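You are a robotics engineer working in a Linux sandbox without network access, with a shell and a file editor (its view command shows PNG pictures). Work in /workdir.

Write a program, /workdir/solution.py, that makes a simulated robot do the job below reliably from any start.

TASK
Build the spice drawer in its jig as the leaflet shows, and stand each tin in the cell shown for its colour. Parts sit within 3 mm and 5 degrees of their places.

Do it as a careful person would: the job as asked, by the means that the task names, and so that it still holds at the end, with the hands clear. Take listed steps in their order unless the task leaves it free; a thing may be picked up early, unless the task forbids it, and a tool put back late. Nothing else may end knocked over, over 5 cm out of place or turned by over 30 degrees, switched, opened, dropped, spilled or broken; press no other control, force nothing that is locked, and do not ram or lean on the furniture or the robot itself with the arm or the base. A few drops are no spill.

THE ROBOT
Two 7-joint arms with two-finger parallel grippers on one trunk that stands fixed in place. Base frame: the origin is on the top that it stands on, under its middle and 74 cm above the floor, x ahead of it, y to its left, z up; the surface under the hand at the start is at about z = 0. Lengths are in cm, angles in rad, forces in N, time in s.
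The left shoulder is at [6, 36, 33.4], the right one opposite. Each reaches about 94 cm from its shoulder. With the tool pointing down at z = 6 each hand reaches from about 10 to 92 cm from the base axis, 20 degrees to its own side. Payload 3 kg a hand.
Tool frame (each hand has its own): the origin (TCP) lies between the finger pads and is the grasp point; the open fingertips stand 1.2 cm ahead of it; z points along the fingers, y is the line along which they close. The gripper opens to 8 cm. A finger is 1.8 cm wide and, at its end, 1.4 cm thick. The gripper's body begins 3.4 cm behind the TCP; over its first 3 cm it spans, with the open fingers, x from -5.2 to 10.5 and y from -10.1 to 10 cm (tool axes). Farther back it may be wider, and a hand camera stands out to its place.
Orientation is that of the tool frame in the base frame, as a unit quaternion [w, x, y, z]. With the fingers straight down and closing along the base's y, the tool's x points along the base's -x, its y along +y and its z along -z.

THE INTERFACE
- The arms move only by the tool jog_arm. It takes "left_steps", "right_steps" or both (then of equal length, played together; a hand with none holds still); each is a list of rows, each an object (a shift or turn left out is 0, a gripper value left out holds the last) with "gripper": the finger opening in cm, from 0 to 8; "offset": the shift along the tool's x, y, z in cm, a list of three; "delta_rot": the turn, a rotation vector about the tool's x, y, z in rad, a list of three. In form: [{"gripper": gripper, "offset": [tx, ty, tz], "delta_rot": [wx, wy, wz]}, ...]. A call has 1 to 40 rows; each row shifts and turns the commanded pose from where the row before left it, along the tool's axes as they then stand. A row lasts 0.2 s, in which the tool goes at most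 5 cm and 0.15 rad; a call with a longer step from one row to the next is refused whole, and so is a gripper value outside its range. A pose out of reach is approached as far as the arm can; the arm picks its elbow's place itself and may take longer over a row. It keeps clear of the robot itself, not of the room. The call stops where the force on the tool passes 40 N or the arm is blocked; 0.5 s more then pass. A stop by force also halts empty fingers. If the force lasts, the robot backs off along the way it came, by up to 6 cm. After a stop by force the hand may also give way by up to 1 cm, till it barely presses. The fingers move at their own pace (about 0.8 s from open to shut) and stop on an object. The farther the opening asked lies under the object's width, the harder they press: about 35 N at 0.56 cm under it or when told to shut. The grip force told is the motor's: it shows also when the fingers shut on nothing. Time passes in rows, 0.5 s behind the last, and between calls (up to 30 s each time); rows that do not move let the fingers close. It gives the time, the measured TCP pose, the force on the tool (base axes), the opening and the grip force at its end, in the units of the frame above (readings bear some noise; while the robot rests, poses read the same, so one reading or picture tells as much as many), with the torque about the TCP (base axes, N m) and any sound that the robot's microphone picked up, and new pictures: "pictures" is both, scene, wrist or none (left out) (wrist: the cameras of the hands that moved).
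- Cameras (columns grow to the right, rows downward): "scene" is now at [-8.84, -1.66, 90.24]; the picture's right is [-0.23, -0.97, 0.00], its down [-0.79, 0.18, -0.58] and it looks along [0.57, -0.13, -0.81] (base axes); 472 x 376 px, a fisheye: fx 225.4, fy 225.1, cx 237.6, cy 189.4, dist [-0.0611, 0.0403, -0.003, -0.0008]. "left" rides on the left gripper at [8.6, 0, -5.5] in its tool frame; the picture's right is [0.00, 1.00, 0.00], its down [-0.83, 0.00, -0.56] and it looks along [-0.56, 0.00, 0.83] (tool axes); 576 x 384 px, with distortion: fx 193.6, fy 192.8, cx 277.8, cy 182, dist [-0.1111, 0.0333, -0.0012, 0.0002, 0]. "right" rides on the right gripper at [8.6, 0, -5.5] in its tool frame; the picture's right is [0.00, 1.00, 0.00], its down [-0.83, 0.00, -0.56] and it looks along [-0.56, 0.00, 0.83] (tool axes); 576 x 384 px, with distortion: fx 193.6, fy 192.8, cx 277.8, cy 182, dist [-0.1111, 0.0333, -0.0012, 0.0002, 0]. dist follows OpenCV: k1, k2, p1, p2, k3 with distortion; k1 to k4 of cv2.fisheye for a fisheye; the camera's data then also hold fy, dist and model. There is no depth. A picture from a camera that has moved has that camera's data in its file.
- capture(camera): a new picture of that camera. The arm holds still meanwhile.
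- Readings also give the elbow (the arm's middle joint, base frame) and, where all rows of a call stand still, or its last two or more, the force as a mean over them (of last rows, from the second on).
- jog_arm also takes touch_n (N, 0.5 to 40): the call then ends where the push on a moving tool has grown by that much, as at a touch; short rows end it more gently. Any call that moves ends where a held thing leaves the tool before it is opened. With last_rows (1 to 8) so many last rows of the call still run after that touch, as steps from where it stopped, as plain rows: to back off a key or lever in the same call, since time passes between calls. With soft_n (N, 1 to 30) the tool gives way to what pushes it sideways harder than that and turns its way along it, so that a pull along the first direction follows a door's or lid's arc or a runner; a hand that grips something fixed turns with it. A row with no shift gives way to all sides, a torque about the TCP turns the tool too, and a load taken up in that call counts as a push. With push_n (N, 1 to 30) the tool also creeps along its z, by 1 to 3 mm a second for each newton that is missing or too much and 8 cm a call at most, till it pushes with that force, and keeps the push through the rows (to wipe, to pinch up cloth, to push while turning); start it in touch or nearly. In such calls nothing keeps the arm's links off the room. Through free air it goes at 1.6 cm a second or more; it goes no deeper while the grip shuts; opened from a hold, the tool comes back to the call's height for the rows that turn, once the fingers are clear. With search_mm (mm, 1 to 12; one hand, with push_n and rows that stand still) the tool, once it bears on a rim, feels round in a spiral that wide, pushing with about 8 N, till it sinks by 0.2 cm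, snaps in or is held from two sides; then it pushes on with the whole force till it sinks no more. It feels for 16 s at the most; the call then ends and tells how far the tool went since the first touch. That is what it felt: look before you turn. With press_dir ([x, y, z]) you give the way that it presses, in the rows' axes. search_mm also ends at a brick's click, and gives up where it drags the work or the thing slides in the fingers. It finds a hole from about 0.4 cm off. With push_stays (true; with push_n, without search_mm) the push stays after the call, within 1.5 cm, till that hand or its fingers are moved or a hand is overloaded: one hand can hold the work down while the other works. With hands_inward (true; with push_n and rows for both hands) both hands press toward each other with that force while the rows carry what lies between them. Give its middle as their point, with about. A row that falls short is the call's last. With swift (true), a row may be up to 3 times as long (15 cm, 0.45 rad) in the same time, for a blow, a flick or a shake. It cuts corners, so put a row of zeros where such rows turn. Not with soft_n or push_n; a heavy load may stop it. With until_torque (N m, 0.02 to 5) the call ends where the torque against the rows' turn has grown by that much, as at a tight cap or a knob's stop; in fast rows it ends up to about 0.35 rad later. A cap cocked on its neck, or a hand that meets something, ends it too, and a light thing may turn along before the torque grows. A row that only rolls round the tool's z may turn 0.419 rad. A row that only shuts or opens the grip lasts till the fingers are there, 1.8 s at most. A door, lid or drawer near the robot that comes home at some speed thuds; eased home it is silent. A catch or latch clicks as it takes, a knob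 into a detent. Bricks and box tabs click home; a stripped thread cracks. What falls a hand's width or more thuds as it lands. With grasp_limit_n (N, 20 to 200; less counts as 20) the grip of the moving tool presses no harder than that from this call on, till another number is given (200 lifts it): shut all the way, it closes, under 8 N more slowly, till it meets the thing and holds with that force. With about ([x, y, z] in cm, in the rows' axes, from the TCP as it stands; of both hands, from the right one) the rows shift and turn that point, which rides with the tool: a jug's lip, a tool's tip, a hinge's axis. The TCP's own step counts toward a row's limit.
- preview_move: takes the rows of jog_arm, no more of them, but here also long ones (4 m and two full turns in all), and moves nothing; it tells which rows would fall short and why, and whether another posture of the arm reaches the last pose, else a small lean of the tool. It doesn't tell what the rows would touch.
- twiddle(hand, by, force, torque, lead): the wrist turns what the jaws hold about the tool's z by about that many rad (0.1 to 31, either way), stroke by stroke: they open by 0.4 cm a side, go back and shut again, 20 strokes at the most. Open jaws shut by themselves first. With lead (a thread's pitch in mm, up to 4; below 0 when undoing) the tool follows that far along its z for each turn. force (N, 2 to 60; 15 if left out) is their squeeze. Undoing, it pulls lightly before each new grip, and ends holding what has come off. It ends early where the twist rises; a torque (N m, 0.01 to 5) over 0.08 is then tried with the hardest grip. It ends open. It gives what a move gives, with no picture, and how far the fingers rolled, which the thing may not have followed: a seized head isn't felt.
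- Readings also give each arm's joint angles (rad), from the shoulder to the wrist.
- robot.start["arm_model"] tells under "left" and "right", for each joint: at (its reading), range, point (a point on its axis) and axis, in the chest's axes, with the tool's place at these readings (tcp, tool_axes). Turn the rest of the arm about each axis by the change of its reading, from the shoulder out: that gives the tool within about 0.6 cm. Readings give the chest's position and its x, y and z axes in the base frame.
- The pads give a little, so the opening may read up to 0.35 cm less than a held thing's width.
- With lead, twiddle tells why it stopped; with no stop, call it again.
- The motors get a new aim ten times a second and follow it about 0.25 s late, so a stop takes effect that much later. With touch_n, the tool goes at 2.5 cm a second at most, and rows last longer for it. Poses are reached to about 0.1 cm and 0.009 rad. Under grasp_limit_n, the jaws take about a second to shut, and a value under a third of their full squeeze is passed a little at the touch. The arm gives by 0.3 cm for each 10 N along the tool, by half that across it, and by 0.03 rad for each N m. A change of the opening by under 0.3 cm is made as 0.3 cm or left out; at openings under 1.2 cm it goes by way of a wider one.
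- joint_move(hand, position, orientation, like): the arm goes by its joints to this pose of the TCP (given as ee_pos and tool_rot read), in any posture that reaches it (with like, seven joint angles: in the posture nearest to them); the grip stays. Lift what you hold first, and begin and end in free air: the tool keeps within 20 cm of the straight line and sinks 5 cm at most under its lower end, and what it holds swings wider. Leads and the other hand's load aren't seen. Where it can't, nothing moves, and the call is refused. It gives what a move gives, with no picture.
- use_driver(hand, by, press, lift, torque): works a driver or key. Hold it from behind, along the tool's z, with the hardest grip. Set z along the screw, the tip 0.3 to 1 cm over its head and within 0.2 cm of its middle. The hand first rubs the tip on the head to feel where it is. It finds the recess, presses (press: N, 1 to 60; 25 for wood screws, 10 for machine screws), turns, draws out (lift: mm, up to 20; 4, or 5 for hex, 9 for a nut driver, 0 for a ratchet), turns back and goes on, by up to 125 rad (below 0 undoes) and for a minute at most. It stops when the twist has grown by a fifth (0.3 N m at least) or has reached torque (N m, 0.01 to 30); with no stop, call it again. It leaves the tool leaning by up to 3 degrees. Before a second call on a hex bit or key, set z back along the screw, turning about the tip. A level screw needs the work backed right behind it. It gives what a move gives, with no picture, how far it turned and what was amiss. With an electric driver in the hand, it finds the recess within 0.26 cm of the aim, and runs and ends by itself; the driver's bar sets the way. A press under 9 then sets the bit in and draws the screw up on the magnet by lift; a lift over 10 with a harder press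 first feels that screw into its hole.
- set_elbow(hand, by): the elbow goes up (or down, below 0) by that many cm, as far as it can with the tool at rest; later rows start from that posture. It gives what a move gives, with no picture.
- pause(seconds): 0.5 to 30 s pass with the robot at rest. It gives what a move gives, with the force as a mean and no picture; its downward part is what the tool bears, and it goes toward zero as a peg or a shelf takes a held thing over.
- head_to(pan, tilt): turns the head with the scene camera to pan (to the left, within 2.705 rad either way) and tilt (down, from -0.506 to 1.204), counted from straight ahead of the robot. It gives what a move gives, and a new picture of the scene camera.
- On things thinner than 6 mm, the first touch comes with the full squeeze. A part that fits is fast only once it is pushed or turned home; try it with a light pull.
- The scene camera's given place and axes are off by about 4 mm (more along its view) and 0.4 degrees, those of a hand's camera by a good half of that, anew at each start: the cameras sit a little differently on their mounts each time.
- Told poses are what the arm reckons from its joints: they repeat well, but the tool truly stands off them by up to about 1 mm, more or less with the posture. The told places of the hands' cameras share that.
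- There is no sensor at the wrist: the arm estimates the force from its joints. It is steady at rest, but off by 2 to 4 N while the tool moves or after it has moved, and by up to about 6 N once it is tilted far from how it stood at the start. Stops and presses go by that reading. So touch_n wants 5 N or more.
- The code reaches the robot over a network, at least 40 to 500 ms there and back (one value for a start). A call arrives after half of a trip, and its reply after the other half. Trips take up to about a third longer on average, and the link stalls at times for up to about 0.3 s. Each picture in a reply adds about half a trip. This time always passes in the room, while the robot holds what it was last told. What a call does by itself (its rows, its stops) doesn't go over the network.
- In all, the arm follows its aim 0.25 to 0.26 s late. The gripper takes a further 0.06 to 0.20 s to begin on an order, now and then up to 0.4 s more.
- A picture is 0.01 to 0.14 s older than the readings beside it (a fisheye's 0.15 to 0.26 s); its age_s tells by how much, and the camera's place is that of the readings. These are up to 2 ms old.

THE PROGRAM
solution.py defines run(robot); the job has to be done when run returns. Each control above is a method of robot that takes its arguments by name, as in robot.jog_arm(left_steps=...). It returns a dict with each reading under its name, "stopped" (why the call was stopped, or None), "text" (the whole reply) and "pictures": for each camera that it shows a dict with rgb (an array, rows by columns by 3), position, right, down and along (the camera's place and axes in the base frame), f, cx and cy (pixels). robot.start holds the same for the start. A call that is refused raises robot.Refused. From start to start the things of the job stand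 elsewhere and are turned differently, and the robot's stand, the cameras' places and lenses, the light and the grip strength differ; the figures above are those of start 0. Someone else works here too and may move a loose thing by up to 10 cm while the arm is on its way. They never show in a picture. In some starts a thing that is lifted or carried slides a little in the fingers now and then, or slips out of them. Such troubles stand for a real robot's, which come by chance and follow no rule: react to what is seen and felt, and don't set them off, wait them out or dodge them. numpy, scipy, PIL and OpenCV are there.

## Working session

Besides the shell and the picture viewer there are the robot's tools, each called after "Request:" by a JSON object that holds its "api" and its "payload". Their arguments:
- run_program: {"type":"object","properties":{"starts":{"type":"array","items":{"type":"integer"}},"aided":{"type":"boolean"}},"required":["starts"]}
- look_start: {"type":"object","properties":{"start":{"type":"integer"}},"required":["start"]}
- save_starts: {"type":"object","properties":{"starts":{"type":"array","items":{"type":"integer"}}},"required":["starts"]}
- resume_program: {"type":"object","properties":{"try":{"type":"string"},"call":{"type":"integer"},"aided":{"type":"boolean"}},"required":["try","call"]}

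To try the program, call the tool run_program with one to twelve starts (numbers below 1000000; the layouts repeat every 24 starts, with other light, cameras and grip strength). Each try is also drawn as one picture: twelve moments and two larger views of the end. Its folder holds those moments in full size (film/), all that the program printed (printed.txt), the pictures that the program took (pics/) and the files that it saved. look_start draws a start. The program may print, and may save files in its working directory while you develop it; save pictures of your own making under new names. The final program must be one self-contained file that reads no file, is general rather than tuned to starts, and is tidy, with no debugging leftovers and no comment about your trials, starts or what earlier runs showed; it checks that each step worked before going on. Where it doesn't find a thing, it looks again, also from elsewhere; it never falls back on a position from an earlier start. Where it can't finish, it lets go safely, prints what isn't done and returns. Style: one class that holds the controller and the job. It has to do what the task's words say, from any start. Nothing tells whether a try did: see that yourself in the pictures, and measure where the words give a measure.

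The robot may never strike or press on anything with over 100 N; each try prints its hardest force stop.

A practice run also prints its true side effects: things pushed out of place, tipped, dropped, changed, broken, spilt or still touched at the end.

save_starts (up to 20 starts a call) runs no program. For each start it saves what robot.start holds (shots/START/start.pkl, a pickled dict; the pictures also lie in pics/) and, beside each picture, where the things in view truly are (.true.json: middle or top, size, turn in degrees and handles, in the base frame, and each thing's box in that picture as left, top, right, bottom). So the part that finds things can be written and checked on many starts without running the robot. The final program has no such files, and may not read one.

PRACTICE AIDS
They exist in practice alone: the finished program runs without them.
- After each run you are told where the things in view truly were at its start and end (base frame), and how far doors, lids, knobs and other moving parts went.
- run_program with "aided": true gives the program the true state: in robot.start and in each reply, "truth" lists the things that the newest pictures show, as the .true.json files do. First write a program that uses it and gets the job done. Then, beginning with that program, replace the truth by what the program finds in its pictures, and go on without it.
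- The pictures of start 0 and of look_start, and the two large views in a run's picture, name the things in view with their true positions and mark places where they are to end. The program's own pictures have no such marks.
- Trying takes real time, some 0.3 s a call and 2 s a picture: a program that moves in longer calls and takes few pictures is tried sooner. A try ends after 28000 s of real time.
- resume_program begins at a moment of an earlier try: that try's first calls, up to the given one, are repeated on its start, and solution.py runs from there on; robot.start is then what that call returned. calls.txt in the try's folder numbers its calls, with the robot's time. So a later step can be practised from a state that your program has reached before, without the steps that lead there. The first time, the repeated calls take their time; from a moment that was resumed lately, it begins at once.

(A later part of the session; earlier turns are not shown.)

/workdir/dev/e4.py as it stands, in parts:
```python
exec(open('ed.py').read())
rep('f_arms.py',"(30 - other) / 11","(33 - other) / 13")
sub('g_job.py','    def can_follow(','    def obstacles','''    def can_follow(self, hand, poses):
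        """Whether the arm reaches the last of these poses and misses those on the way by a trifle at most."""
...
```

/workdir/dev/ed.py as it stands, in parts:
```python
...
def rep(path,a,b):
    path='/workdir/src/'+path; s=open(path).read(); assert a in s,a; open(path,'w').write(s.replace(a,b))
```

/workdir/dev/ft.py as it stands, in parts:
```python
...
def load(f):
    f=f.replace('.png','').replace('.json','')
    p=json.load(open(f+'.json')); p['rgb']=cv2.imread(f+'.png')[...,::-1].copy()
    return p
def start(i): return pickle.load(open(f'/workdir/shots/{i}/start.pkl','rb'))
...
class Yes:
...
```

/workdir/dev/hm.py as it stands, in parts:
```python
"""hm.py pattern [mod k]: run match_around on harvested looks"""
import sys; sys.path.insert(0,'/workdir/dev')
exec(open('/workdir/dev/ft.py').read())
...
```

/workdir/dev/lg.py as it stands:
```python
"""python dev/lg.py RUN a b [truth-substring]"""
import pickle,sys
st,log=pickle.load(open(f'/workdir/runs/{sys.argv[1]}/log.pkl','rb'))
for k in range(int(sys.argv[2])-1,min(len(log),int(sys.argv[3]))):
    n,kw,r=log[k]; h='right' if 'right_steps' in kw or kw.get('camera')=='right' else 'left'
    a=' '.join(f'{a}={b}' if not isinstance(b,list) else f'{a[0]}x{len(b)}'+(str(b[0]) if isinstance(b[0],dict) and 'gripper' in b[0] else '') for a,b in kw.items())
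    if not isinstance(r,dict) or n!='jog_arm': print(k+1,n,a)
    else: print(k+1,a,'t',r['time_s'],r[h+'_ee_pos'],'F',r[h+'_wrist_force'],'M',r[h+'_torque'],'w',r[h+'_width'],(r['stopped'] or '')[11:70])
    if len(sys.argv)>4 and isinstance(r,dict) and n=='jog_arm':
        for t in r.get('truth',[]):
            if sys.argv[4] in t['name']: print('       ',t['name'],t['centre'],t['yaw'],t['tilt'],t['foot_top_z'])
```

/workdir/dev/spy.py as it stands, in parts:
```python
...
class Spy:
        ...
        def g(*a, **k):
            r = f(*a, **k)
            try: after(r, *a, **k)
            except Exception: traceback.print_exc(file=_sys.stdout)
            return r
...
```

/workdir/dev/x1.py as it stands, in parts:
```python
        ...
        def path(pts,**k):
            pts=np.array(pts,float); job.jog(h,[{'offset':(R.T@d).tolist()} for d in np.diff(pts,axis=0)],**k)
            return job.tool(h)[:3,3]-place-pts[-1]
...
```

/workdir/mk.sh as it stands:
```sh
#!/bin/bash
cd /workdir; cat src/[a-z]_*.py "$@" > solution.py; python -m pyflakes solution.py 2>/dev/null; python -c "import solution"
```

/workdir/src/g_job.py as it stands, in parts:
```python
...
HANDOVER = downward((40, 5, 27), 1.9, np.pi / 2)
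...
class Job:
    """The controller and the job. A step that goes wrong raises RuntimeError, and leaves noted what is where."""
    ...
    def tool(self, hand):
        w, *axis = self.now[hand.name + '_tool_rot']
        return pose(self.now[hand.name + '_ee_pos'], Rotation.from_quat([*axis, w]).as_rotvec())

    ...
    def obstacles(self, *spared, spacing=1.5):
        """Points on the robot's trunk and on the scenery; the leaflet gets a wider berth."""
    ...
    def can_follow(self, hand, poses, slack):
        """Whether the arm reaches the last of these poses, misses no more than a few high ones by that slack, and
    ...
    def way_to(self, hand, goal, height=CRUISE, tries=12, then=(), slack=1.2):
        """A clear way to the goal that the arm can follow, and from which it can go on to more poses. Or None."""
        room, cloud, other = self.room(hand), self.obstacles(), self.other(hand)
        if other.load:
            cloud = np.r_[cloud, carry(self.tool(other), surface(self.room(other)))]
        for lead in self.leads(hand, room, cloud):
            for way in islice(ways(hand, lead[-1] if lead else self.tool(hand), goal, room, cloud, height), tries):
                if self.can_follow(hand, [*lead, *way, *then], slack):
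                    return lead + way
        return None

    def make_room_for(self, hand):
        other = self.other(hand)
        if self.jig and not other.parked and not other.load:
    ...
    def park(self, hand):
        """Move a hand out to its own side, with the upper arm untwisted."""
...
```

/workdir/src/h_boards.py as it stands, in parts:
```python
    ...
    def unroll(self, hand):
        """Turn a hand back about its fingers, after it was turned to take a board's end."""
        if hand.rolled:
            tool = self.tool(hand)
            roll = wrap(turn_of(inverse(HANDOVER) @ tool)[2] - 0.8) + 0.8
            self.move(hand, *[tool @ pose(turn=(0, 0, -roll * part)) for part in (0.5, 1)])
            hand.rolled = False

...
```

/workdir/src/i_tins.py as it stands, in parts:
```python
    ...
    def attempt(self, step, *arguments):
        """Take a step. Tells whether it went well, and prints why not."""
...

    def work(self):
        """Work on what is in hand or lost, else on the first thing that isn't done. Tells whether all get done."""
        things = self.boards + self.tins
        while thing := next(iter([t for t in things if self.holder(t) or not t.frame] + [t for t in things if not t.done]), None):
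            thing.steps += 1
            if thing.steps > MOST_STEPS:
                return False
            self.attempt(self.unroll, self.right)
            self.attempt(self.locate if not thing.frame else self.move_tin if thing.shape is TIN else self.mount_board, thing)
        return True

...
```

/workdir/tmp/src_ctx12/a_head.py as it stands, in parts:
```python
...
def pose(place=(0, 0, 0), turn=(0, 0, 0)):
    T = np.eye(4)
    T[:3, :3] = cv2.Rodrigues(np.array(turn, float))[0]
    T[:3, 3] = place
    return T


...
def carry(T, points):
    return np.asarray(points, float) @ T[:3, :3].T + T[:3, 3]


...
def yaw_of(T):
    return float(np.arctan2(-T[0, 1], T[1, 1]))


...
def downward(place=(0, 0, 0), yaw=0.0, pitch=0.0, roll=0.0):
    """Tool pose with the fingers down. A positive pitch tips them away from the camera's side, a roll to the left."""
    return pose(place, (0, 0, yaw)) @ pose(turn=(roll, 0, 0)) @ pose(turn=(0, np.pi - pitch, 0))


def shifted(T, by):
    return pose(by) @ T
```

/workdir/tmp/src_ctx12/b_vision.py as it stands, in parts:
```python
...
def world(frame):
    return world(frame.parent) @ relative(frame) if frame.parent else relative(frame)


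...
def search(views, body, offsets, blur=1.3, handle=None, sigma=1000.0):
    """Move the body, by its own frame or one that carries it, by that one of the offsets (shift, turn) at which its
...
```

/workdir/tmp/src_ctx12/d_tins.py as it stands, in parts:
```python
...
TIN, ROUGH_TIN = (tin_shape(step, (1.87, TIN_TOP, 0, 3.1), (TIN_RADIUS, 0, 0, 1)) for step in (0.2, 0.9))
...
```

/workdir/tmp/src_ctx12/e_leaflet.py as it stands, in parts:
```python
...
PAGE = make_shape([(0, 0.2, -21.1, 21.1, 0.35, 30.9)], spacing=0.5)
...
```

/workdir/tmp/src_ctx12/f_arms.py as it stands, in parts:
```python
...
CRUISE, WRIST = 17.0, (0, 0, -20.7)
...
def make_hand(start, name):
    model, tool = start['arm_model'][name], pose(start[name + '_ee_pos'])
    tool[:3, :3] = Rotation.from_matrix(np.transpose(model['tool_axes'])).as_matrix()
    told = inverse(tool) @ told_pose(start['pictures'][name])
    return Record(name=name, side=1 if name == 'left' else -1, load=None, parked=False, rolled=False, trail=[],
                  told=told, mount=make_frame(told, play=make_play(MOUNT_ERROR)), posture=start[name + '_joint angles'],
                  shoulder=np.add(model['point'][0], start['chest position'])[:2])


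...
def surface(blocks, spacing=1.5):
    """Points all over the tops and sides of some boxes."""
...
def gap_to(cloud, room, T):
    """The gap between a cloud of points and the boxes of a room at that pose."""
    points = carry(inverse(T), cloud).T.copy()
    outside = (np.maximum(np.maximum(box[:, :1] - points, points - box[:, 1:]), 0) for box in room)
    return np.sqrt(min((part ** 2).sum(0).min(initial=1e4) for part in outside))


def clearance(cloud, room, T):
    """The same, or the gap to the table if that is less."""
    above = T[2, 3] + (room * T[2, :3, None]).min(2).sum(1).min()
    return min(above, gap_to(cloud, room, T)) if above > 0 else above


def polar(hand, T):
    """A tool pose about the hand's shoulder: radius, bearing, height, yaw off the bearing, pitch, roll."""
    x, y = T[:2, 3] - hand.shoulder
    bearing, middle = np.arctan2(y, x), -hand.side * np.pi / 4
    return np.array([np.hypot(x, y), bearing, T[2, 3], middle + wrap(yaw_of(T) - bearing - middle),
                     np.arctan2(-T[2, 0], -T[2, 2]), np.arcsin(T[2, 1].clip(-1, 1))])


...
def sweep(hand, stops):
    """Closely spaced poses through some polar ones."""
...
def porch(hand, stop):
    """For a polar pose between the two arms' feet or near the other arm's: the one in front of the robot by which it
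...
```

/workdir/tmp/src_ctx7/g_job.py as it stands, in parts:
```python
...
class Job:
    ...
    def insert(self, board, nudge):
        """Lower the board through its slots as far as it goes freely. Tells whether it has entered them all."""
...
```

```bash
cd /workdir && python dev/lg.py 050_start101 636 668 | cut -c1-260; grep -n "short 3\|#6[3-6]" runs/050_start101/printed.txt | head -20 | cut -c1-250
```

```text
636 capture camera=left
637 lx5 touch_n=12 t 1146.9 [42.85, -1.0, 3.88] F [-0.3, -0.7, 1.0] M [0.07, 0.19, -0.06] w 0.51 
638 lx1{'gripper': 1.7999999999999998} t 1147.9 [42.85, -0.99, 3.87] F [-0.6, -0.4, 0.5] M [0.06, 0.19, -0.05] w 1.83 
639 lx5 t 1149.5 [42.74, -0.97, 10.91] F [-0.7, -0.3, -1.4] M [0.04, 0.02, -0.11] w 1.83 
640 lx1{'gripper': 0.0} t 1150.7 [42.75, -0.98, 10.92] F [-0.7, -0.2, -1.4] M [0.0, 0.02, -0.12] w 0.0 
641 lx13 touch_n=12 t 1153.8 [42.86, -1.13, 6.18] F [0.9, -1.1, 0.0] M [0.13, 0.23, 0.06] w 0.0 
642 lx12 touch_n=12 t 1156.3 [42.87, -1.21, 5.68] F [0.5, 0.0, 0.9] M [-0.01, 0.12, -0.02] w 0.0 row 10 (left hand): the force on the tool changed by as muc
643 lx3 t 1157.5 [42.85, -1.12, 10.97] F [-0.7, -1.0, 0.1] M [0.07, 0.1, -0.04] w 0.0 
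644 lx1{'gripper': 2.0} t 1158.7 [42.85, -1.13, 10.95] F [-0.7, -0.9, 0.1] M [0.05, 0.09, -0.04] w 1.99 
645 preview_move lx20
646 preview_move lx25
647 preview_move lx23
648 preview_move lx24
649 preview_move lx29
650 preview_move lx27
651 preview_move lx33
652 preview_move lx38
653 preview_move lx36
654 preview_move lx22
655 preview_move lx3
656 lx1{'gripper': 2.0} t 1160.7 [42.85, -1.13, 10.95] F [-0.7, -1.1, 0.2] M [0.06, 0.09, -0.04] w 1.99 
657 preview_move lx20
658 preview_move lx25
659 preview_move lx23
660 preview_move lx24
661 preview_move lx29
662 preview_move lx27
663 preview_move lx33
664 preview_move lx38
665 preview_move lx36
666 preview_move lx22
667 preview_move lx3
668 lx1{'gripper': 2.0} t 1162.6 [42.85, -1.13, 10.95] F [-0.5, -1.1, 0.3] M [0.07, 0.12, -0.03] w 1.99 
```

```bash
cd /workdir && python dev/lg.py 050_start104 586 599 | cut -c1-260; cat dev/jq.py; cat dev/snap.py dev/res.py
```

```text
586 lx10 t 1113.3 [31.29, 45.96, 8.33] F [-0.4, 0.4, 1.0] M [-0.17, -0.2, 0.03] w 4.96 
587 lx6 touch_n=10 t 1115.2 [31.27, 46.0, 5.69] F [0.6, 0.7, 2.3] M [-0.1, -0.12, 0.21] w 4.96 
588 lx5 touch_n=10 t 1117.0 [31.25, 46.06, 3.3] F [2.1, 2.5, 2.2] M [-0.29, 0.11, 0.34] w 4.96 
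589 lx1{'gripper': 0.0} t 1119.0 [31.24, 46.05, 3.27] F [1.9, 2.5, 2.3] M [-0.31, 0.07, 0.35] w 3.49 
590 lx10 t 1121.7 [31.24, 46.03, 7.29] F [-0.5, 1.2, 1.7] M [-0.21, -0.27, -0.07] w 3.49 
591 preview_move lx18
592 lx18 t 1126.5 [37.83, 11.17, 28.09] F [0.9, 0.9, 0.4] M [0.04, 0.06, 0.14] w 3.49 
593 rx1{'gripper': 6.0} t 1127.8 [29.99, -61.93, 34.9] F [-0.4, -0.9, -0.3] M [0.05, 0.06, -0.12] w 6.01 
594 preview_move rx2
595 rx2 t 1129.4 [30.02, -62.01, 34.96] F [-0.2, -0.8, -0.1] M [0.02, 0.08, -0.15] w 6.01 
596 preview_move lx2
597 lx2 t 1130.8 [37.94, 11.19, 28.19] F [0.5, 1.7, 0.2] M [-0.04, 0.08, 0.07] w 3.49 
598 rx1{'gripper': 6.0} t 1131.7 [30.02, -62.01, 34.97] F [-0.2, -0.9, -0.2] M [0.02, 0.09, -0.15] w 6.01 
599 preview_move rx2
"""jq.py RUN hand a b: joints, pose, text of calls"""
import sys,pickle,numpy as np
st,log=pickle.load(open(f'/workdir/runs/{sys.argv[1]}/log.pkl','rb')); h=sys.argv[2]
for k in map(int,sys.argv[3:]):
    n,kw,r=log[k-1]
    if isinstance(r,str): print(k,n,r[:200]); continue
    if n=='preview_move': print(k,n,len(kw.get(h+'_steps',[])),r['text'][:330].replace('\n',' ')); continue
    if h+'_ee_pos' not in r: continue
    print(k,n,r[h+'_ee_pos'],r[h+'_tool_rot'],r[h+'_joint angles'],r['text'].split('\n')[0][:200])
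"""snap.py RUN CALL... : replay with the run's own solution.py; pickle the job's state as it is when these calls are about to be made"""
import sys, pickle, copy, cv2, contextlib, io
run_, stops = sys.argv[1], [int(a) for a in sys.argv[2:]]
G = {'__name__': 'sol'}; exec(compile(open(f'/workdir/runs/{run_}/solution.py').read(), 'solution.py', 'exec'), G)
class Done(BaseException): pass
class Tape:
    class Refused(Exception): pass
    def __init__(s): s.start, s.log = pickle.load(open(f'/workdir/runs/{run_}/log.pkl', 'rb')); s.k = 0
    def __getattr__(s, name):
        def call(**kw):
            if s.k + 1 in stops:
                state = {k: v for k, v in vars(G['JOB']).items() if k != 'robot' and not callable(v)}
                pickle.dump(state, open(f'/workdir/tmp/st_{run_}_{s.k + 1}.pkl', 'wb')); print('saved', s.k + 1, file=sys.stderr)
            if s.k + 1 >= max(stops): raise Done()
            n, _, r = s.log[s.k]
            if n != name: print('DIVERGED at', s.k + 1, n, name, file=sys.stderr); raise Done()
            s.k += 1
            if isinstance(r, str): raise s.Refused(r)
            for p in r.get('pictures', {}).values():
                if p['rgb'].ndim < 3: p['rgb'] = cv2.imdecode(p['rgb'], 1)
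            return r
        return call
with contextlib.redirect_stdout(io.StringIO()):
    try: G['run'](G['Spy'](Tape()))
    except Done: pass
def restore(job):
    import glob
    for f in glob.glob('/workdir/tmp/res/*.pkl'):
        st = pickle.load(open(f, 'rb')); st = st[0] if isinstance(st, tuple) else st
        if all(np.allclose(st['now'][h + '_ee_pos'], job.now[h + '_ee_pos'], atol=0.06) for h in ('left', 'right')) and abs(st['now']['time_s'] - job.now['time_s']) < 40:
            now = job.now; vars(job).update(st); job.now = now; print('restored', f); break
    else: raise ValueError('no state')
    for t in job.tins:
        t.shape = TIN
        if t.frame: t.frame.shape = TIN
    for b, n in zip(job.boards, make_boards()):
        b.shape = n.shape
        if b.frame: b.frame.shape = n.shape
        if b.lane is None: b.lane = world(job.jig) @ b.racked
    for t in job.tins + job.boards: t.steps = 0
def script(job):
    restore(job)
    things = job.boards + job.tins
    todo = [t for t in things if not t.frame or job.holder(t)] or [t for t in things if not t.done][:1]
    while thing := next(iter([t for t in things if job.holder(t) or not t.frame] + [t for t in todo if not t.done]), None):
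        thing.steps += 1
        if thing.steps > 14: TROUBLES.append('GIVEUP'); break
        job.attempt(job.unroll, job.right)
        job.attempt(job.locate if not thing.frame else job.move_tin if thing.shape is TIN else job.mount_board, thing)
make_hand = lambda *a: None
```

```bash
cd /workdir && python dev/jq.py 050_start101 left 643 645 646 647 648 649 650 651 652 653 654 655 | cut -c1-420; python dev/jq.py 050_start101 left 596 598 600 602 604 606 610 620 630 | cut -c1-200;  python dev/lg.py 050_start101 596 635 | cut -c1-160
```

```text
643 jog_arm [42.85, -1.12, 10.97] [-0.002, 0.001, 1.0, -0.001] [2.663, -0.956, -1.864, 2.222, -1.183, 1.002, 1.532] time_s: 1157.5
645 preview_move 20 left hand would fall short: row 20 (row 20: the arm would meet the robot's body; short by 3.0 cm and 0.0 rad; another posture of the arm reaches the last pose)
646 preview_move 25 left hand would fall short: row 25 (row 25: the arm would meet the robot's body; short by 1.8 cm and 0.0 rad; another posture of the arm reaches the last pose)
647 preview_move 23 left hand would fall short: row 22 (row 22: the arm would meet the robot's body; short by 1.8 cm and 0.0 rad; another posture of the arm reaches the last pose)
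648 preview_move 24 left hand would fall short: row 23 (row 23: the arm would meet the robot's body; short by 2.0 cm and 0.0 rad; another posture of the arm reaches the last pose)
649 preview_move 29 left hand would fall short: row 28 (row 28: the arm would meet the robot's body; short by 1.7 cm and 0.0 rad; another posture of the arm reaches the last pose)
650 preview_move 27 left hand would fall short: row 26 (row 26: the arm would meet the robot's body; short by 2.2 cm and 0.0 rad; another posture of the arm reaches the last pose)
651 preview_move 33 left hand would fall short: row 32 (row 32: the arm would meet the robot's body; short by 2.0 cm and 0.0 rad; another posture of the arm reaches the last pose)
652 preview_move 38 left hand would fall short: row 37 (row 37: the arm would meet the robot's body; short by 1.9 cm and 0.0 rad; another posture of the arm reaches the last pose)
653 preview_move 36 left hand would fall short: row 35 (row 35: the arm would meet the robot's body; short by 2.0 cm and 0.0 rad; another posture of the arm reaches the last pose)
654 preview_move 22 left hand would fall short: row 22 (row 22: the arm would meet the robot's body; short by 5.7 cm and 0.0 rad; another posture of the arm reaches the last pose)
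655 preview_move 3 every row is in reach
596 jog_arm [45.91, 45.6, 8.64] [0.003, -0.001, 1.0, 0.0] [1.33, -1.079, -1.759, 2.562, -1.436, 1.061, 0.67] time_s: 1075.6
598 preview_move 19 every row is in reach
600 jog_arm [47.75, 1.93, 7.81] [-0.001, 0.705, 0.709, 0.001] [2.574, -1.206, -1.841, 2.14, -1.389, 1.159, -0.082] time_s: 1086.2
602 jog_arm [47.77, 2.01, 11.0] [0.0, 0.705, 0.709, 0.001] [2.543, -1.168, -1.778, 2.155, -1.33, 1.189, -0.098] time_s: 1089.8
604 preview_move 4 every row is in reach
606 jog_arm [41.43, 1.94, 6.17] [0.0, 0.708, 0.706, 0.0] [2.566, -1.176, -1.864, 2.29, -1.445, 1.1, 0.049] time_s: 1095.3
610 preview_move 4 every row is in reach
620 jog_arm [48.14, 45.58, 3.71] [0.0, 0.0, 1.0, 0.001] [1.511, -1.065, -1.946, 2.456, -1.497, 0.955, 0.703] time_s: 1116.1
596 lx4 t 1075.6 [45.91, 45.6, 8.64] F [0.5, -0.9, -0.9] M [0.07, 0.11, -0.04] w 1.76 
597 lx1{'gripper': 0.0} t 1076.8 [45.92, 45.6, 8.61] F [0.3, -0.7, -0.7] M [0.01, 0.2, -0.09] w 0.0 
598 preview_move lx19
599 lx29 t 1083.3 [47.43, 1.94, 12.22] F [-0.8, 0.0, -1.0] M [-0.01, 0.04, 0.07] w 0.0 
600 lx12 touch_n=12 t 1086.2 [47.75, 1.93, 7.81] F [0.1, -0.7, 0.7] M [0.0, 0.09, 0.04] w 0.0 
601 lx13 touch_n=12 t 1088.8 [47.75, 1.92, 7.28] F [-0.3, -0.8, 0.8] M [0.15, 0.05, 0.1] w 0.0 row 10 (left hand): the force on the tool changed by as muc
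602 lx2 t 1089.8 [47.77, 2.01, 11.0] F [-0.6, -0.3, -1.1] M [0.09, 0.18, -0.01] w 0.0 
603 lx1{'gripper': 0.0} t 1090.6 [47.77, 1.97, 10.96] F [-0.8, -0.2, -0.9] M [0.06, 0.16, -0.02] w 0.0 
604 preview_move lx4
605 lx4 t 1092.1 [41.23, 1.97, 10.68] F [-0.2, -1.0, 0.1] M [0.04, 0.17, 0.09] w 0.0 
606 lx13 touch_n=12 t 1095.3 [41.43, 1.94, 6.17] F [0.1, 0.0, 0.4] M [-0.12, 0.03, 0.12] w 0.0 
607 lx12 touch_n=12 t 1097.7 [41.44, 1.97, 5.69] F [-1.1, -0.1, 0.5] M [-0.04, 0.07, -0.1] w 0.0 row 9 (left hand): the force on the tool changed by as much
608 lx3 t 1098.9 [41.44, 2.01, 11.0] F [-0.7, -0.2, -1.0] M [-0.07, -0.12, -0.15] w 0.0 
609 lx1{'gripper': 0.0} t 1099.7 [41.44, 1.98, 10.99] F [-0.5, -0.2, -1.5] M [-0.06, -0.12, -0.16] w 0.0 
610 preview_move lx4
611 lx4 t 1101.1 [35.3, 2.04, 10.63] F [-0.3, -0.7, 0.8] M [0.24, 0.11, 0.12] w 0.0 
612 lx12 touch_n=12 t 1104.1 [35.46, 1.98, 6.18] F [0.4, -0.9, 0.7] M [-0.04, -0.06, -0.02] w 0.0 
613 lx12 touch_n=12 t 1106.5 [35.45, 2.01, 5.68] F [0.5, -1.5, 1.3] M [0.19, 0.18, -0.06] w 0.0 row 9 (left hand): the force on the tool changed by as much
614 lx3 t 1107.6 [35.36, 1.97, 10.99] F [-0.1, -0.4, -0.9] M [0.19, 0.14, -0.12] w 0.0 
615 lx1{'gripper': 2.0} t 1108.8 [35.36, 1.97, 10.98] F [-0.3, -0.4, -1.1] M [0.18, 0.13, -0.11] w 1.99 
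616 preview_move lx16
617 lx16 t 1112.7 [48.34, 45.62, 8.21] F [0.2, -0.9, 0.4] M [0.07, 0.09, -0.08] w 1.99 
618 capture camera=left
619 lx5 touch_n=10 t 1114.5 [48.16, 45.62, 5.99] F [-0.2, -0.1, 0.4] M [0.07, 0.19, 0.09] w 1.99 
620 lx5 touch_n=10 t 1116.1 [48.14, 45.58, 3.71] F [-0.4, -1.7, -0.7] M [0.25, 0.15, 0.05] w 1.99 
621 lx1{'gripper': 0.0} t 1117.0 [48.13, 45.59, 3.71] F [-0.4, -1.7, -0.5] M [0.23, 0.15, 0.07] w 0.51 
622 capture camera=left
623 lx6 t 1119.0 [48.08, 45.66, 11.93] F [-0.3, -1.4, -1.6] M [0.14, 0.08, -0.22] w 0.51 
624 preview_move lx19
625 lx19 t 1123.5 [42.86, -1.01, 10.49] F [-1.0, 0.2, 0.6] M [0.01, 0.15, -0.01] w 0.51 
626 capture camera=left
627 lx5 t 1126.8 [42.69, -1.08, 9.36] F [-1.0, -0.3, 0.9] M [-0.04, 0.03, -0.07] w 0.51 
628 capture camera=left
629 lx10 touch_n=15 t 1131.4 [42.69, -1.08, 8.16] F [-0.9, -0.1, -0.4] M [0.07, 0.02, 0.01] w 0.51 
630 capture camera=left
631 lx11 touch_n=12 t 1135.7 [42.68, -1.08, 5.98] F [-1.2, -0.6, 0.0] M [0.07, 0.05, 0.0] w 0.51 
632 capture camera=left
633 lx6 t 1139.3 [42.79, -1.05, 6.1] F [-0.4, 0.5, 0.1] M [-0.02, 0.1, 0.14] w 0.51 
634 capture camera=left
635 lx11 touch_n=15 t 1144.0 [42.83, -1.03, 4.75] F [-0.4, -0.9, 0.3] M [0.19, 0.09, -0.14] w 0.51 
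```

```bash
cd /workdir && cat src/c_kit.py; cat > /tmp/tw.py <<'E'
import sys,pickle,glob,numpy as np
for d in sorted(glob.glob('/workdir/runs/043_*')):
    st,log=pickle.load(open(d+'/log.pkl','rb')); out=[]
    for h in ('left','right'):
        q=np.array([r[h+'_joint angles'] for n,kw,r in log if isinstance(r,dict) and n=='jog_arm' and h+'_steps' in kw])
        t=np.abs(q[:,0]-q[:,2]); out.append('%s max %.2f n>1.6 %d n>2.2 %d of %d'%(h,t.max(),(t>1.6).sum(),(t>2.2).sum(),len(t)))
    print(d[-8:],*out,sum(n=='joint_move' for n,_,_ in log))
E
python /tmp/tw.py
```

```text
# ---------------------------------------------------------------- the kit
# The jig's frame lies on the table under the middle of the drawer front's inner face, x towards the back.
# A board's frame lies in the middle of its lower edge, x along it.

STRAIGHT_IN = [(0, -0.25, 0), (0, -1.25, 0)]
ONE_END_FIRST = [(-0.25, 0.05, 0.012), (-0.25, -0.35, 0.025), (0.12, -0.35, 0.025), (0.12, -0.75, 0), (0, -1.25, 0)]


def mirrored(*boxes):
    return list(boxes) + [(x0, x1, -y1, -y0, z0, z1) for x0, x1, y0, y1, z0, z1 in boxes]


def notches(places, y0, y1, z0, z1, half=0.35):
    return [(x - half, x + half, y0, y1, z0, z1) for x in places]


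def divider_shape(half, slots, chamfered, mouth):
    """A divider whose top is chamfered to that distance on both sides of some places."""
    return make_shape([(-half, half, -0.3, 0.3, 0, 3.6)], slots + notches(chamfered, -0.3, 0.3, 3.45, 3.6, mouth),
                      vague=notches(np.add.outer(chamfered, (-mouth, mouth)).ravel(), -1, 1, 3.4, 3.5, 0.05))


def side_shape(inner):
    return make_shape([(-9.6, 10.4, -0.6, 0.6, 0, 5.2), (-10.4, -9.6, -0.3, 0.3, 0, 5.2)],
                      notches((-4.3, 1.7, 8), 0, 0.6 * inner, 0, 5.2),
                      vague=[(7.4, 8.6, -1, 1, -1, 6), (-11, -9.61, -1, 1, -1, 6)])


def joined(a, b):
    return Record(lines=np.r_[a.lines, b.lines + a.lines.max() + 1],
                  **{key: np.r_[getattr(a, key), getattr(b, key)] for key in ('blocks', 'points', 'axes')})


def make_board(name, shape, racked, place, yaw=0.0, grip=0.0, entries=((6.0, 0),), way_in=STRAIGHT_IN, drop=0.0, twin=None):
    """A board with its places in rack and drawer, and how it is handled.

    grip: where along it the fingers go. entries: the heights of its foot at which it meets slots, each with a shift
    along it that keeps its shoulder free. way_in: its shifts along and down, and its tilts, from just over a slot on.
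    drop: how far over the floor the hand must leave it to stay off the drawer's front. twin: an axis about which it
    may be turned round."""
    low, high = shape.blocks[:, :, 0].min(0), shape.blocks[:, :, 1].max(0)
    middle = pose((0, 0, high[2] / 2))
    twins = [pose()] + ([middle @ pose(turn=np.pi * np.array(twin)) @ inverse(middle)] if twin else [])
    return Record(name=name, shape=shape, half=high[0], thick=high[1] - low[1], height=high[2], twins=twins,
                  racked=pose((*racked, RACK_FLOOR)), seated=pose((*place, FLOOR), (0, 0, yaw)),
                  grip=grip, entries=entries, way_in=way_in, drop=drop,
                  lane=None, marks=None, tries=0, balks=0, tried=[], frame=None, lost=None, steps=0, astray=False, done=False)


def make_boards():
    """The boards in the order of the leaflet."""
    side = dict(grip=-1.0, entries=((FRONT_TOP, 0.25), (3.7, -0.02)))
    across, short = dict(yaw=-np.pi / 2, way_in=ONE_END_FIRST), dict(grip=2.15, entries=((6.0, -0.1), (2.6, 0)))
    return [make_board('left side', LEFT_SIDE, (7.1, 21.5), (9.6, 15.3), **side),
            make_board('right side', RIGHT_SIDE, (7.1, 25.2), (9.6, -15.3), **side),
            make_board('back', BACK, (7.5, 28.9), (17.6, 0), twin=(0, 1, 0), **across),
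            make_board('rear long divider', LONG, (7.5, 32.6), (11.3, 0), twin=(0, 0, 1), **across),
            make_board('front long divider', LONG, (7.5, 36.3), (5.3, 0), twin=(0, 0, 1), drop=1.3, **across)] + [
        make_board(f'short divider {k + 1}', SHORT, racked, (10.65, 6 * k - 9), **short)
        for k, racked in enumerate([(15.9, 40), (15.9, 43.7), (-1, 40), (-1, 43.7)])]


FLOOR, RACK_FLOOR, FRONT_TOP = 0.8, 0.6, 8.2
SLOTS = (-9, -3, 3, 9)
DRAWER = joined(make_shape([(0, 18.25, -15.9, 15.9, 0, FLOOR), (-1.6, 0, -17.5, 17.5, 0, FRONT_TOP)],
                           mirrored((-0.83, 0, 14.95, 15.65, FLOOR, FRONT_TOP))),
                make_shape([(-2.07, -1.6, -17.5, 17.5, 0, FRONT_TOP)]))
RACK = make_shape([(-8.4, 23.2, y, y + 0.8, 0, 1.8) for k, half in enumerate([0.7] * 3 + [0.4] * 4)
                   for y in 21.5 + 3.7 * k + np.array([half, -half - 0.8])] + [(-8.4, 23.2, 20, 44.9, 0, RACK_FLOOR)],
                  vague=[(-9, 24, 19, 46, -1, 1.7)], spacing=0.7)
FITTINGS = make_shape([(-5.5, -2.07, -2, 2, 2, 6)] + mirrored((18.1, 21.5, 13.6, 17.2, 0, 3.6)), spacing=50)
FRONT = make_shape([(-1.62, 0.02, -17.52, 17.52, FLOOR, FRONT_TOP + 0.02)], spacing=50)
FULL_DRAWER = make_shape([(-2, 18, -16, 16, 0, 7.8)], spacing=50)
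MAST = [(-4.5, 4.5, -2, 2, 0, 7), (-2, 2, -4.5, 4.5, 0, 7), (-3.5, 3.5, -3.5, 3.5, 0, 7), (-7, 7, -3, 3, 7, 10.5)]
TRUNK = make_shape(MAST + [(-5, 2, -2, 2, 10, 22)] + mirrored((-1, 13, 29, 43, 0, 22)), spacing=50)
LEFT_SIDE, RIGHT_SIDE = side_shape(-1), side_shape(1)
BACK = make_shape([(-14.7, 14.7, -0.6, 0.6, 0, 5.2), (-15.25, 15.25, -0.3, 0.3, 0, 5.2)],
                  notches(SLOTS, -0.6, -0.05, 0, 5.2),
                  vague=[(14.6, 16, -1, 1, -1, 6), (-16, -14.6, -1, 1, -1, 6)])
LONG = divider_shape(15.23, notches(SLOTS, -0.3, 0.3, 1.77, 3.6), SLOTS, 0.5)
SHORT = divider_shape(6.7, notches((-5.35, 0.65), -0.3, 0.3, 0, 1.83), (-6.7, 6.7), 0.15)


def gripper_shape(opening):
    """What of the hand shows in its own camera, a little enlarged, in the tool's frame."""
    half = opening / 2
    return make_shape([(-3.4, 3.4, -10.2, 10.2, -9, -3.3)] + mirrored(
        (-1.1, 1.1, half - 0.02, half + 1.6, -1.2, 1.4), (-1.25, 1.25, half + 0.2, half + 2.3, -2.2, -1.2),
        (-1.25, 1.25, half + 0.2, half + 2.9, -3.3, -2.2)), spacing=50)


def colour_steps(view, points):
    """The colour steps along rows of points in the tool's frame, each scaled to under 1."""
    image = np.log(cv2.GaussianBlur(view.rgb, (0, 0), 0.8) + 12)
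    steps = 30 * np.diff(sample(image, project(view, carry(world(view.tool), points))), axis=-2)
    return steps / (np.linalg.norm(steps, axis=-1, keepdims=True) + 1)


def top_marks(board, view):
    """How the top of a held board shows in the hand's camera, along two rows."""
    ends = carry(relative(board.frame), grid((-board.half - 0.15, board.half + 0.15), [0], [board.height]))
    eye, top = relative(view.camera)[:3, 3], ends[:, 2].mean()
    xs = eye[0] - (top - eye[2]) * np.tan(np.arange(-0.15, 1.27, 0.005))
    xs = xs[(xs > ends[:, 0].min()) & (xs < ends[:, 0].max())]
    points = np.array([grid(xs, [side * board.thick], [top]) for side in (-0.3, 0.3)])
    return Record(points=points, steps=colour_steps(view, points), slid=0.0)


def slip_of(marks, view):
    """How a board has moved in the fingers since its marks were noted: along, down, and in tilt.

    What shows behind a notch changes, so a step may have turned round. A board seldom moves up."""
    slips = grid(span(0.5, 0.05), span(0.7, 0.1) + 0.4, span(0.24, 0.01))
    x, y, z = np.moveaxis(marks.points, -1, 0)
    scores = 0.4 * slips[:, 1].clip(None, 0) - 0.03 * np.log1p(((slips / (0.1, 0.05, 0.02)) ** 2).sum(1))
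    for part in np.array_split(np.arange(len(slips)), 20):
        along, down, tilt = slips[part].T[:, :, None, None]
        c, s = np.cos(tilt), np.sin(tilt)
        steps = colour_steps(view, np.stack([along + c * x + s * z, y + 0 * c, down + c * z - s * x], -1))
        likeness = (steps * marks.steps).sum(-1)
        scores[part] += np.maximum(likeness, -0.3 * likeness).sum((1, 2)) / (marks.steps ** 2).sum()
    return slips[scores.argmax()]
start100 left max 4.07 n>1.6 32 n>2.2 10 of 322 right max 2.34 n>1.6 37 n>2.2 5 of 71 0
start101 left max 4.16 n>1.6 66 n>2.2 61 of 281 right max 0.56 n>1.6 0 n>2.2 0 of 137 1
start102 left max 2.05 n>1.6 26 n>2.2 0 of 242 right max 1.02 n>1.6 0 n>2.2 0 of 124 0
start103 left max 3.09 n>1.6 50 n>2.2 8 of 344 right max 1.83 n>1.6 14 n>2.2 0 of 38 3
start104 left max 4.88 n>1.6 7 n>2.2 2 of 313 right max 0.78 n>1.6 0 n>2.2 0 of 102 1
_start93 left max 4.14 n>1.6 63 n>2.2 5 of 240 right max 1.48 n>1.6 0 n>2.2 0 of 121 0
_start94 left max 4.80 n>1.6 54 n>2.2 43 of 249 right max 2.16 n>1.6 2 n>2.2 0 of 165 1
_start95 left max 1.32 n>1.6 0 n>2.2 0 of 229 right max 1.40 n>1.6 0 n>2.2 0 of 142 0
_start96 left max 3.57 n>1.6 59 n>2.2 44 of 349 right max 2.56 n>1.6 33 n>2.2 6 of 115 1
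_start97 left max 4.00 n>1.6 32 n>2.2 25 of 313 right max 1.36 n>1.6 0 n>2.2 0 of 95 1
_start98 left max 4.48 n>1.6 60 n>2.2 16 of 350 right max 0.80 n>1.6 0 n>2.2 0 of 148 0
_start99 left max 2.58 n>1.6 26 n>2.2 3 of 269 right max 3.07 n>1.6 4 n>2.2 2 of 150 0
```

```bash
cd /workdir/dev && cat > /tmp/e1.py <<'E'
import sys; sys.path.insert(0,'/workdir/dev')
from ed import *
rep('f_arms.py', """    return Record(name=name, side=1 if name == 'left' else -1, load=None, parked=False, rolled=False, trail=[],
                  told=told,""", """    return Record(name=name, side=1 if name == 'left' else -1, load=None, parked=False, rolled=False, stuck=False, trail=[],
                  told=told,""")
rep('g_job.py', """                if self.can_follow(hand, [*lead, *way, *then], slack):
                    return lead + way
        return None
""", """                if self.can_follow(hand, [*lead, *way, *then], slack):
                    hand.stuck = False
                    return lead + way
        hand.stuck = True
        return None
""")
rep('i_tins.py', """            self.attempt(self.unroll, self.right)
            self.attempt(self.locate""", """            self.attempt(self.loosen_up)
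            self.attempt(self.locate""")
rep('i_tins.py', """    def work(self):
""", """    def loosen_up(self):
        \"\"\"Give a fresh start to a hand that was left turned, or that found no way from its posture.\"\"\"
        self.unroll(self.right)
        for hand in self.hands:
            if hand.stuck:
                self.park(hand)

    def work(self):
""")
E
cat ed.py; python /tmp/e1.py; cd ..; sed -i 's/attempt(\(job\|self\).unroll, \(job\|self\).right)/attempt(\1.loosen_up)/' dev/*.py; grep -n "loosen_up\|unroll" dev/*.py src/*.py | cut -c1-120; export OMP_NUM_THREADS=1 OPENBLAS_NUM_THREADS=1; (time python dev/snap.py 050_start104 594) 2>&1 | tail -4; head -30 dev/hm.py
```

```text
def sub(path,a,b,new):
    path='/workdir/src/'+path; s=open(path).read(); i=s.index(a); j=s.index(b,i+1) if b else len(s)
    open(path,'w').write(s[:i]+new+s[j:])
def rep(path,a,b):
    path='/workdir/src/'+path; s=open(path).read(); assert a in s,a; open(path,'w').write(s.replace(a,b))
dev/chaos_b.py:9:        self.attempt(self.loosen_up)
dev/chaos_c.py:20:        self.attempt(self.loosen_up)
dev/chaos_t.py:9:        self.attempt(self.loosen_up)
dev/res.py:23:        job.attempt(job.loosen_up)
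src/h_boards.py:215:        self.unroll(right)
src/h_boards.py:217:    def unroll(self, hand):
src/i_tins.py:221:    def loosen_up(self):
src/i_tins.py:223:        self.unroll(self.right)
src/i_tins.py:235:            self.attempt(self.loosen_up)

real	3m48.756s
user	3m24.592s
sys	0m12.553s
"""hm.py pattern [mod k]: run match_around on harvested looks"""
import sys; sys.path.insert(0,'/workdir/dev')
exec(open('/workdir/dev/ft.py').read())
_s=open('/workdir/src/f_fallen.py').read()
exec(compile(_s.replace("    return T @ inverse(middle_of(thing))","    globals()['PARTS']=(edges,cover(T))\n    return T @ inverse(middle_of(thing))"),'ff','exec'))
NAMES='paprika sage turmeric pepper mace juniper salt cloves basil sumac'.split()
def harvested(f):
    st,views,name,point,truths=pickle.load(open(f,'rb'))
    job=Job.__new__(Job); vars(job).update(st); job.robot=Yes()
    for t in job.tins:
        t.shape=TIN
        if t.frame: t.frame.shape=TIN
    for b,n in zip(job.boards,make_boards()):
        b.shape=n.shape
        if b.frame: b.frame.shape=n.shape
    for v in views: v.rgb=v.rgb.astype(np.float32)
    job.look_around=lambda p: views
    thing=next((t for t in job.boards+job.tins if t.name==name),None)
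    T={}
    for tr in truths:
        for t in tr: T[t['name']]=t
    return job,views,thing,np.array(point[:2]),T
def spice(job,t): return NAMES[[x.name for x in job.tins].index(t.name)]
if __name__=='__main__':
    fs=sorted(glob.glob('/workdir/tmp/h/'+sys.argv[1]+'.pkl'),key=lambda f:(f.rsplit('_',1)[0],int(f.rsplit('_',1)[1][:-4])))
    if len(sys.argv)>2: fs=fs[int(sys.argv[3])::int(sys.argv[2])]
    for f in fs:
        job,views,thing,point,T=harvested(f)
        if thing is None or thing.shape is not TIN: continue
        t0=time.process_time(); before=[t.frame is not None for t in job.tins]
```

```bash
cd /workdir && export OMP_NUM_THREADS=1 OPENBLAS_NUM_THREADS=1; ./mk.sh dev/spy.py; head -20 dev/ft.py | cut -c1-200; cat > /tmp/d1.py <<'E'
import sys; sys.argv=['x']; __name__='x'
exec(open('/workdir/dev/hm.py').read())
st=pickle.load(open('/workdir/tmp/st_050_start104_594.pkl','rb'))
job=Job.__new__(Job); vars(job).update(st); job.robot=Yes()
for t in job.tins:
    t.shape=TIN
    if t.frame: t.frame.shape=TIN
L,R=job.left,job.right
goal=HANDOVER@pose((0,0,-7))
room=job.room(R); cl=carry(job.tool(L),surface(job.room(L)))
print('tool L',job.tool(L).round(2)); print('goal',goal.round(2))
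print(clearance(job.obstacles(),room,goal),clearance(cl,room,goal))
for k,box in enumerate(job.room(L)): print(k,box.round(1).tolist(),[round(gap_to(carry(job.tool(L),surface(box[None])),room[j:j+1],goal),1) for j in range(len(room))])
for z in (0,2,4,8,13): print(z,clearance(cl,room,shifted(goal,(0,0,z))))
E
python /tmp/d1.py
```

```text
import sys,glob,json,os,pickle,time; sys.path.insert(0,'/workdir/dev')
exec(compile(''.join(open(_f).read() for _f in sorted(glob.glob('/workdir/src/[a-z]_*.py'))),'/workdir/solution.py','exec'))
from mont import mont
np.set_printoptions(precision=3,suppress=True,linewidth=170)
def load(f):
    f=f.replace('.png','').replace('.json','')
    p=json.load(open(f+'.json')); p['rgb']=cv2.imread(f+'.png')[...,::-1].copy()
    return p
def start(i): return pickle.load(open(f'/workdir/shots/{i}/start.pkl','rb'))
def told_mount(d,h):
    T=pose(d[h+'_ee_pos']); T[:3,:3]=Rotation.from_matrix(np.array(d['arm_model'][h]['tool_axes']).T).as_matrix()
    return inverse(T)@told_pose(d['pictures'][h])
def handview(f,M,mp,w,sig=(.05,.05,.05,.0015,.0015,.0015)):
    p=load(f); tool=make_frame(told_pose(p)@inverse(M),play=make_play(sig),shape=gripper_shape(w))
    v=make_view(p,make_frame(M,tool,mp),tool); v.name=f
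    return v
def sceneview(f):
    p=load(f) if isinstance(f,str) else f
    return make_view(p,make_frame(told_pose(p),play=make_play((.4,.4,.5,.005,.005,.005))))
def overlay(v,s=2,reach=3,rot=True):
tool L [[-0.31  0.95 -0.1  37.84]
 [ 0.9   0.32  0.28 11.2 ]
 [ 0.3  -0.   -0.96 28.09]
 [ 0.    0.    0.    1.  ]]
goal [[-0.   -0.95 -0.32 42.26]
 [ 0.   -0.32  0.95 -1.62]
 [-1.    0.    0.   27.  ]
 [ 0.    0.    0.    1.  ]]
3.42718921704205 4.4205957470685
0 [[-3.2, 3.2], [-10.3, 10.3], [-16.0, -3.4]] [np.float64(12.4), np.float64(12.3), np.float64(19.0), np.float64(8.7), np.float64(10.9), np.float64(8.7), np.float64(10.9)]
1 [[-5.4, 10.8], [-2.2, 2.2], [-11.0, -4.0]] [np.float64(10.2), np.float64(10.1), np.float64(16.8), np.float64(6.5), np.float64(8.7), np.float64(6.5), np.float64(8.8)]
2 [[-5.5, 5.5], [-5.5, 5.5], [-28.0, -11.0]] [np.float64(10.8), np.float64(10.2), np.float64(16.7), np.float64(9.9), np.float64(10.9), np.float64(9.9), np.float64(10.9)]
3 [[-0.9, 0.9], [1.7, 3.2], [-1.2, 1.2]] [np.float64(15.8), np.float64(16.4), np.float64(23.4), np.float64(12.2), np.float64(14.4), np.float64(11.2), np.float64(13.6)]
4 [[-1.1, 1.1], [1.7, 4.5], [-3.4, -1.2]] [np.float64(14.9), np.float64(15.5), np.float64(22.5), np.float64(11.8), np.float64(13.9), np.float64(10.8), np.float64(13.0)]
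5 [[-0.9, 0.9], [-3.2, -1.7], [-1.2, 1.2]] [np.float64(15.7), np.float64(16.3), np.float64(23.3), np.float64(11.2), np.float64(13.6), np.float64(12.2), np.float64(14.4)]
6 [[-1.1, 1.1], [-4.5, -1.7], [-3.4, -1.2]] [np.float64(14.9), np.float64(15.5), np.float64(22.5), np.float64(10.8), np.float64(13.0), np.float64(11.8), np.float64(13.9)]
7 [[0.5, 5.0], [-1.8, 1.8], [1.1, 3.0]] [np.float64(17.8), np.float64(18.4), np.float64(25.4), np.float64(13.2), np.float64(15.6), np.float64(13.3), np.float64(15.6)]
8 [[-3.7, 0.7], [-1.8, 1.8], [-0.2, 1.7]] [np.float64(13.3), np.float64(13.9), np.float64(20.9), np.float64(8.8), np.float64(11.2), np.float64(8.8), np.float64(11.2)]
9 [[-8.0, -3.6], [-1.8, 1.8], [-1.6, 0.3]] [np.float64(8.9), np.float64(9.5), np.float64(16.5), np.float64(4.4), np.float64(6.8), np.float64(4.4), np.float64(6.8)]
0 4.4205957470685
2 4.506614595566017
4 5.273972916338027
8 4.008737671021893
13 2.6092261999478903
```

```bash
cd /workdir && export OMP_NUM_THREADS=1 OPENBLAS_NUM_THREADS=1; cat >> /tmp/d1.py <<'E'
hand=R; a,b=polar(R,job.tool(R)),polar(R,goal); print(a,b); cloud=np.r_[job.obstacles(),cl]
print('page',world(job.page)[:3,3], 'jig',world(job.jig)[:3,3])
for z, radius in product((27, 35, 40), (None, 48, 36, 60)):
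    over_a, over_b = (np.r_[p[:2], max(p[2], z), p[3:]] for p in (a, b))
    out_a, out_b = (porch(hand, p) for p in (over_a, over_b))
    inner = [np.r_[radius, p[1:4], 0, 0] for p in (out_a, out_b) if radius]
    across = sweep(hand, [over_a, out_a, *inner, out_b, over_b]); down = sweep(hand, [over_b, b])[:-1] + [goal]
    c1=[clearance(job.obstacles(),room,T) for T in across]; c2=[clearance(cl,room,T) for T in across]
    print(z,radius,'obst %.1f at'%min(c1),across[np.argmin(c1)][:3,3].round(0),'left %.1f at'%min(c2),across[np.argmin(c2)][:3,3].round(0),'down %.1f'%min(clearance(cloud,room,T) for T in down))
E
python /tmp/d1.py | tail -14
```

```text
[35.333 -0.824 34.9    0.321  0.002  0.   ] [49.96   0.759 27.     1.141  1.571  0.   ]
page [47.828  3.243  0.116] jig [25.     6.937  0.02 ]
27 None obst 3.4 at [42. -2. 27.] left 4.4 at [42. -2. 27.] down 3.4
27 48 obst 3.4 at [42. -2. 27.] left 0.0 at [43. -6. 27.] down 3.4
27 36 obst 3.4 at [42. -2. 27.] left 1.8 at [ 32. -11.  27.] down 3.4
27 60 obst 0.0 at [ 60. -10.  29.] left 0.0 at [52.  2. 27.] down 3.4
35 None obst 7.4 at [42. -2. 35.] left 4.0 at [42. -2. 35.] down 3.4
35 48 obst 7.4 at [42. -2. 35.] left 0.0 at [43. -6. 35.] down 3.4
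35 36 obst 7.4 at [42. -2. 35.] left 1.8 at [ 32. -11.  35.] down 3.4
35 60 obst 5.7 at [ 60. -10.  35.] left 0.0 at [54. -1. 35.] down 3.4
40 None obst 10.8 at [42. -2. 40.] left 2.6 at [42. -2. 40.] down 3.4
40 48 obst 10.8 at [42. -2. 40.] left 0.0 at [43. -6. 40.] down 3.4
40 36 obst 10.8 at [42. -2. 40.] left 1.6 at [ 33. -10.  40.] down 3.4
40 60 obst 10.7 at [ 60. -10.  40.] left 0.0 at [54. -1. 40.] down 3.4
```

```bash
cd /workdir && export OMP_NUM_THREADS=1 OPENBLAS_NUM_THREADS=1; cat src/e_leaflet.py | head -14; cat > /tmp/d2.py <<'E'
import sys; sys.argv=['x']; __name__='x'
exec(open('/workdir/dev/hm.py').read())
seen=set()
fs=sorted(glob.glob('/workdir/tmp/h/*.pkl'))+['/workdir/tmp/st_050_start104_594.pkl']
for f in fs:
    n=int(re.search(r'start(\d+)',f)[1])%24
    if n in seen: continue
    seen.add(n); st=pickle.load(open(f,'rb')); st=st[0] if isinstance(st,tuple) else st
    P=world(st['page']); g=lambda T: gap_to(carry(T,[WRIST]),PAGE.blocks,P)
    out=[g(HANDOVER@pose((0,0,-7))),g(HANDOVER),g(shifted(HANDOVER@pose((0,0,-7)),(P[0,3]-55,0,0))),g(shifted(HANDOVER@pose((0,0,-7)),(-3,0,2)))]
    for side in (1,-1):
        upright, tipped = downward((42, 19 * side, 22), -1.7 * side), downward((38, -2 * side, 21), -1.7 * side, 1.05)
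        out+=[g(upright),g(tipped)]
    print(n,P[:3,3].round(1),'%.2f'%yaw_of(P),np.round(out,1))
E
python /tmp/d2.py
```

```text
# ---------------------------------------------------------------- the leaflet
# It leans back behind the jig. Its last panel shows the drawer from above, a coloured disc in each cell.

PAGE = make_shape([(0, 0.2, -21.1, 21.1, 0.35, 30.9)], spacing=0.5)
PAGE_LEAN = 0.52
PANEL = np.array([0, -10.1, 5.2])
CELLS = [(x, y) for x in (14.3, 8.3) for y in (12, 6, 0, -6, -12)]


def disc_colours(view, page):
    """The colour that the panel shows in each cell, sampled where the grid of discs is most colourful."""
    discs = PANEL + [(0, 0.273 * y, 0.28 * (x - 8.4)) for x, y in CELLS]
1 [53.9  4.4  0.1] -0.00 [18.3 19.7 19.3 21.8 31.6 27.4 31.7 27.4]
2 [55.1  7.   0. ] -0.00 [19.9 20.6 19.8 23.3 32.5 28.3 32.8 28.3]
3 [53.5 14.   0.1] -0.00 [22.3 20.7 23.3 25.2 31.3 27.  33.4 28.3]
4 [52.7  2.8  0.2] -0.10 [14.8 17.  16.8 18.4 32.  27.4 28.6 24.6]
5 [55.   2.   0.1] -0.00 [18.8 20.7 18.8 22.4 32.7 28.5 32.6 28.4]
6 [55.  -2.9  0.1] 0.00 [18.8 20.7 18.8 22.4 32.6 28.3 32.7 28.4]
7 [54.2 24.3  0.1] -0.04 [29.7 26.  30.1 31.9 31.8 27.4 38.  32.8]
8 [47.8  3.2  0. ] 0.03 [13.7 15.  19.7 17.1 26.2 21.8 27.2 22.7]
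15 [55.  -2.9  0.1] 0.00 [18.8 20.7 18.8 22.4 32.7 28.4 32.7 28.4]
16 [55. -3.  0.] 0.00 [18.9 20.8 18.9 22.5 32.7 28.4 32.8 28.5]
17 [48.7 -3.1  0.1] -0.04 [12.7 14.9 18.1 16.3 28.2 23.7 26.9 22.5]
18 [55.   6.9  0. ] -0.00 [19.8 20.5 19.8 23.2 32.4 28.2 32.7 28.2]
19 [55.  -3.   0.1] -0.01 [18.6 20.6 18.6 22.2 32.7 28.4 32.5 28.3]
20 [54.9  7.1  0. ] -0.00 [20.5 21.2 20.6 23.9 33.5 28.9 33.8 28.9]
```

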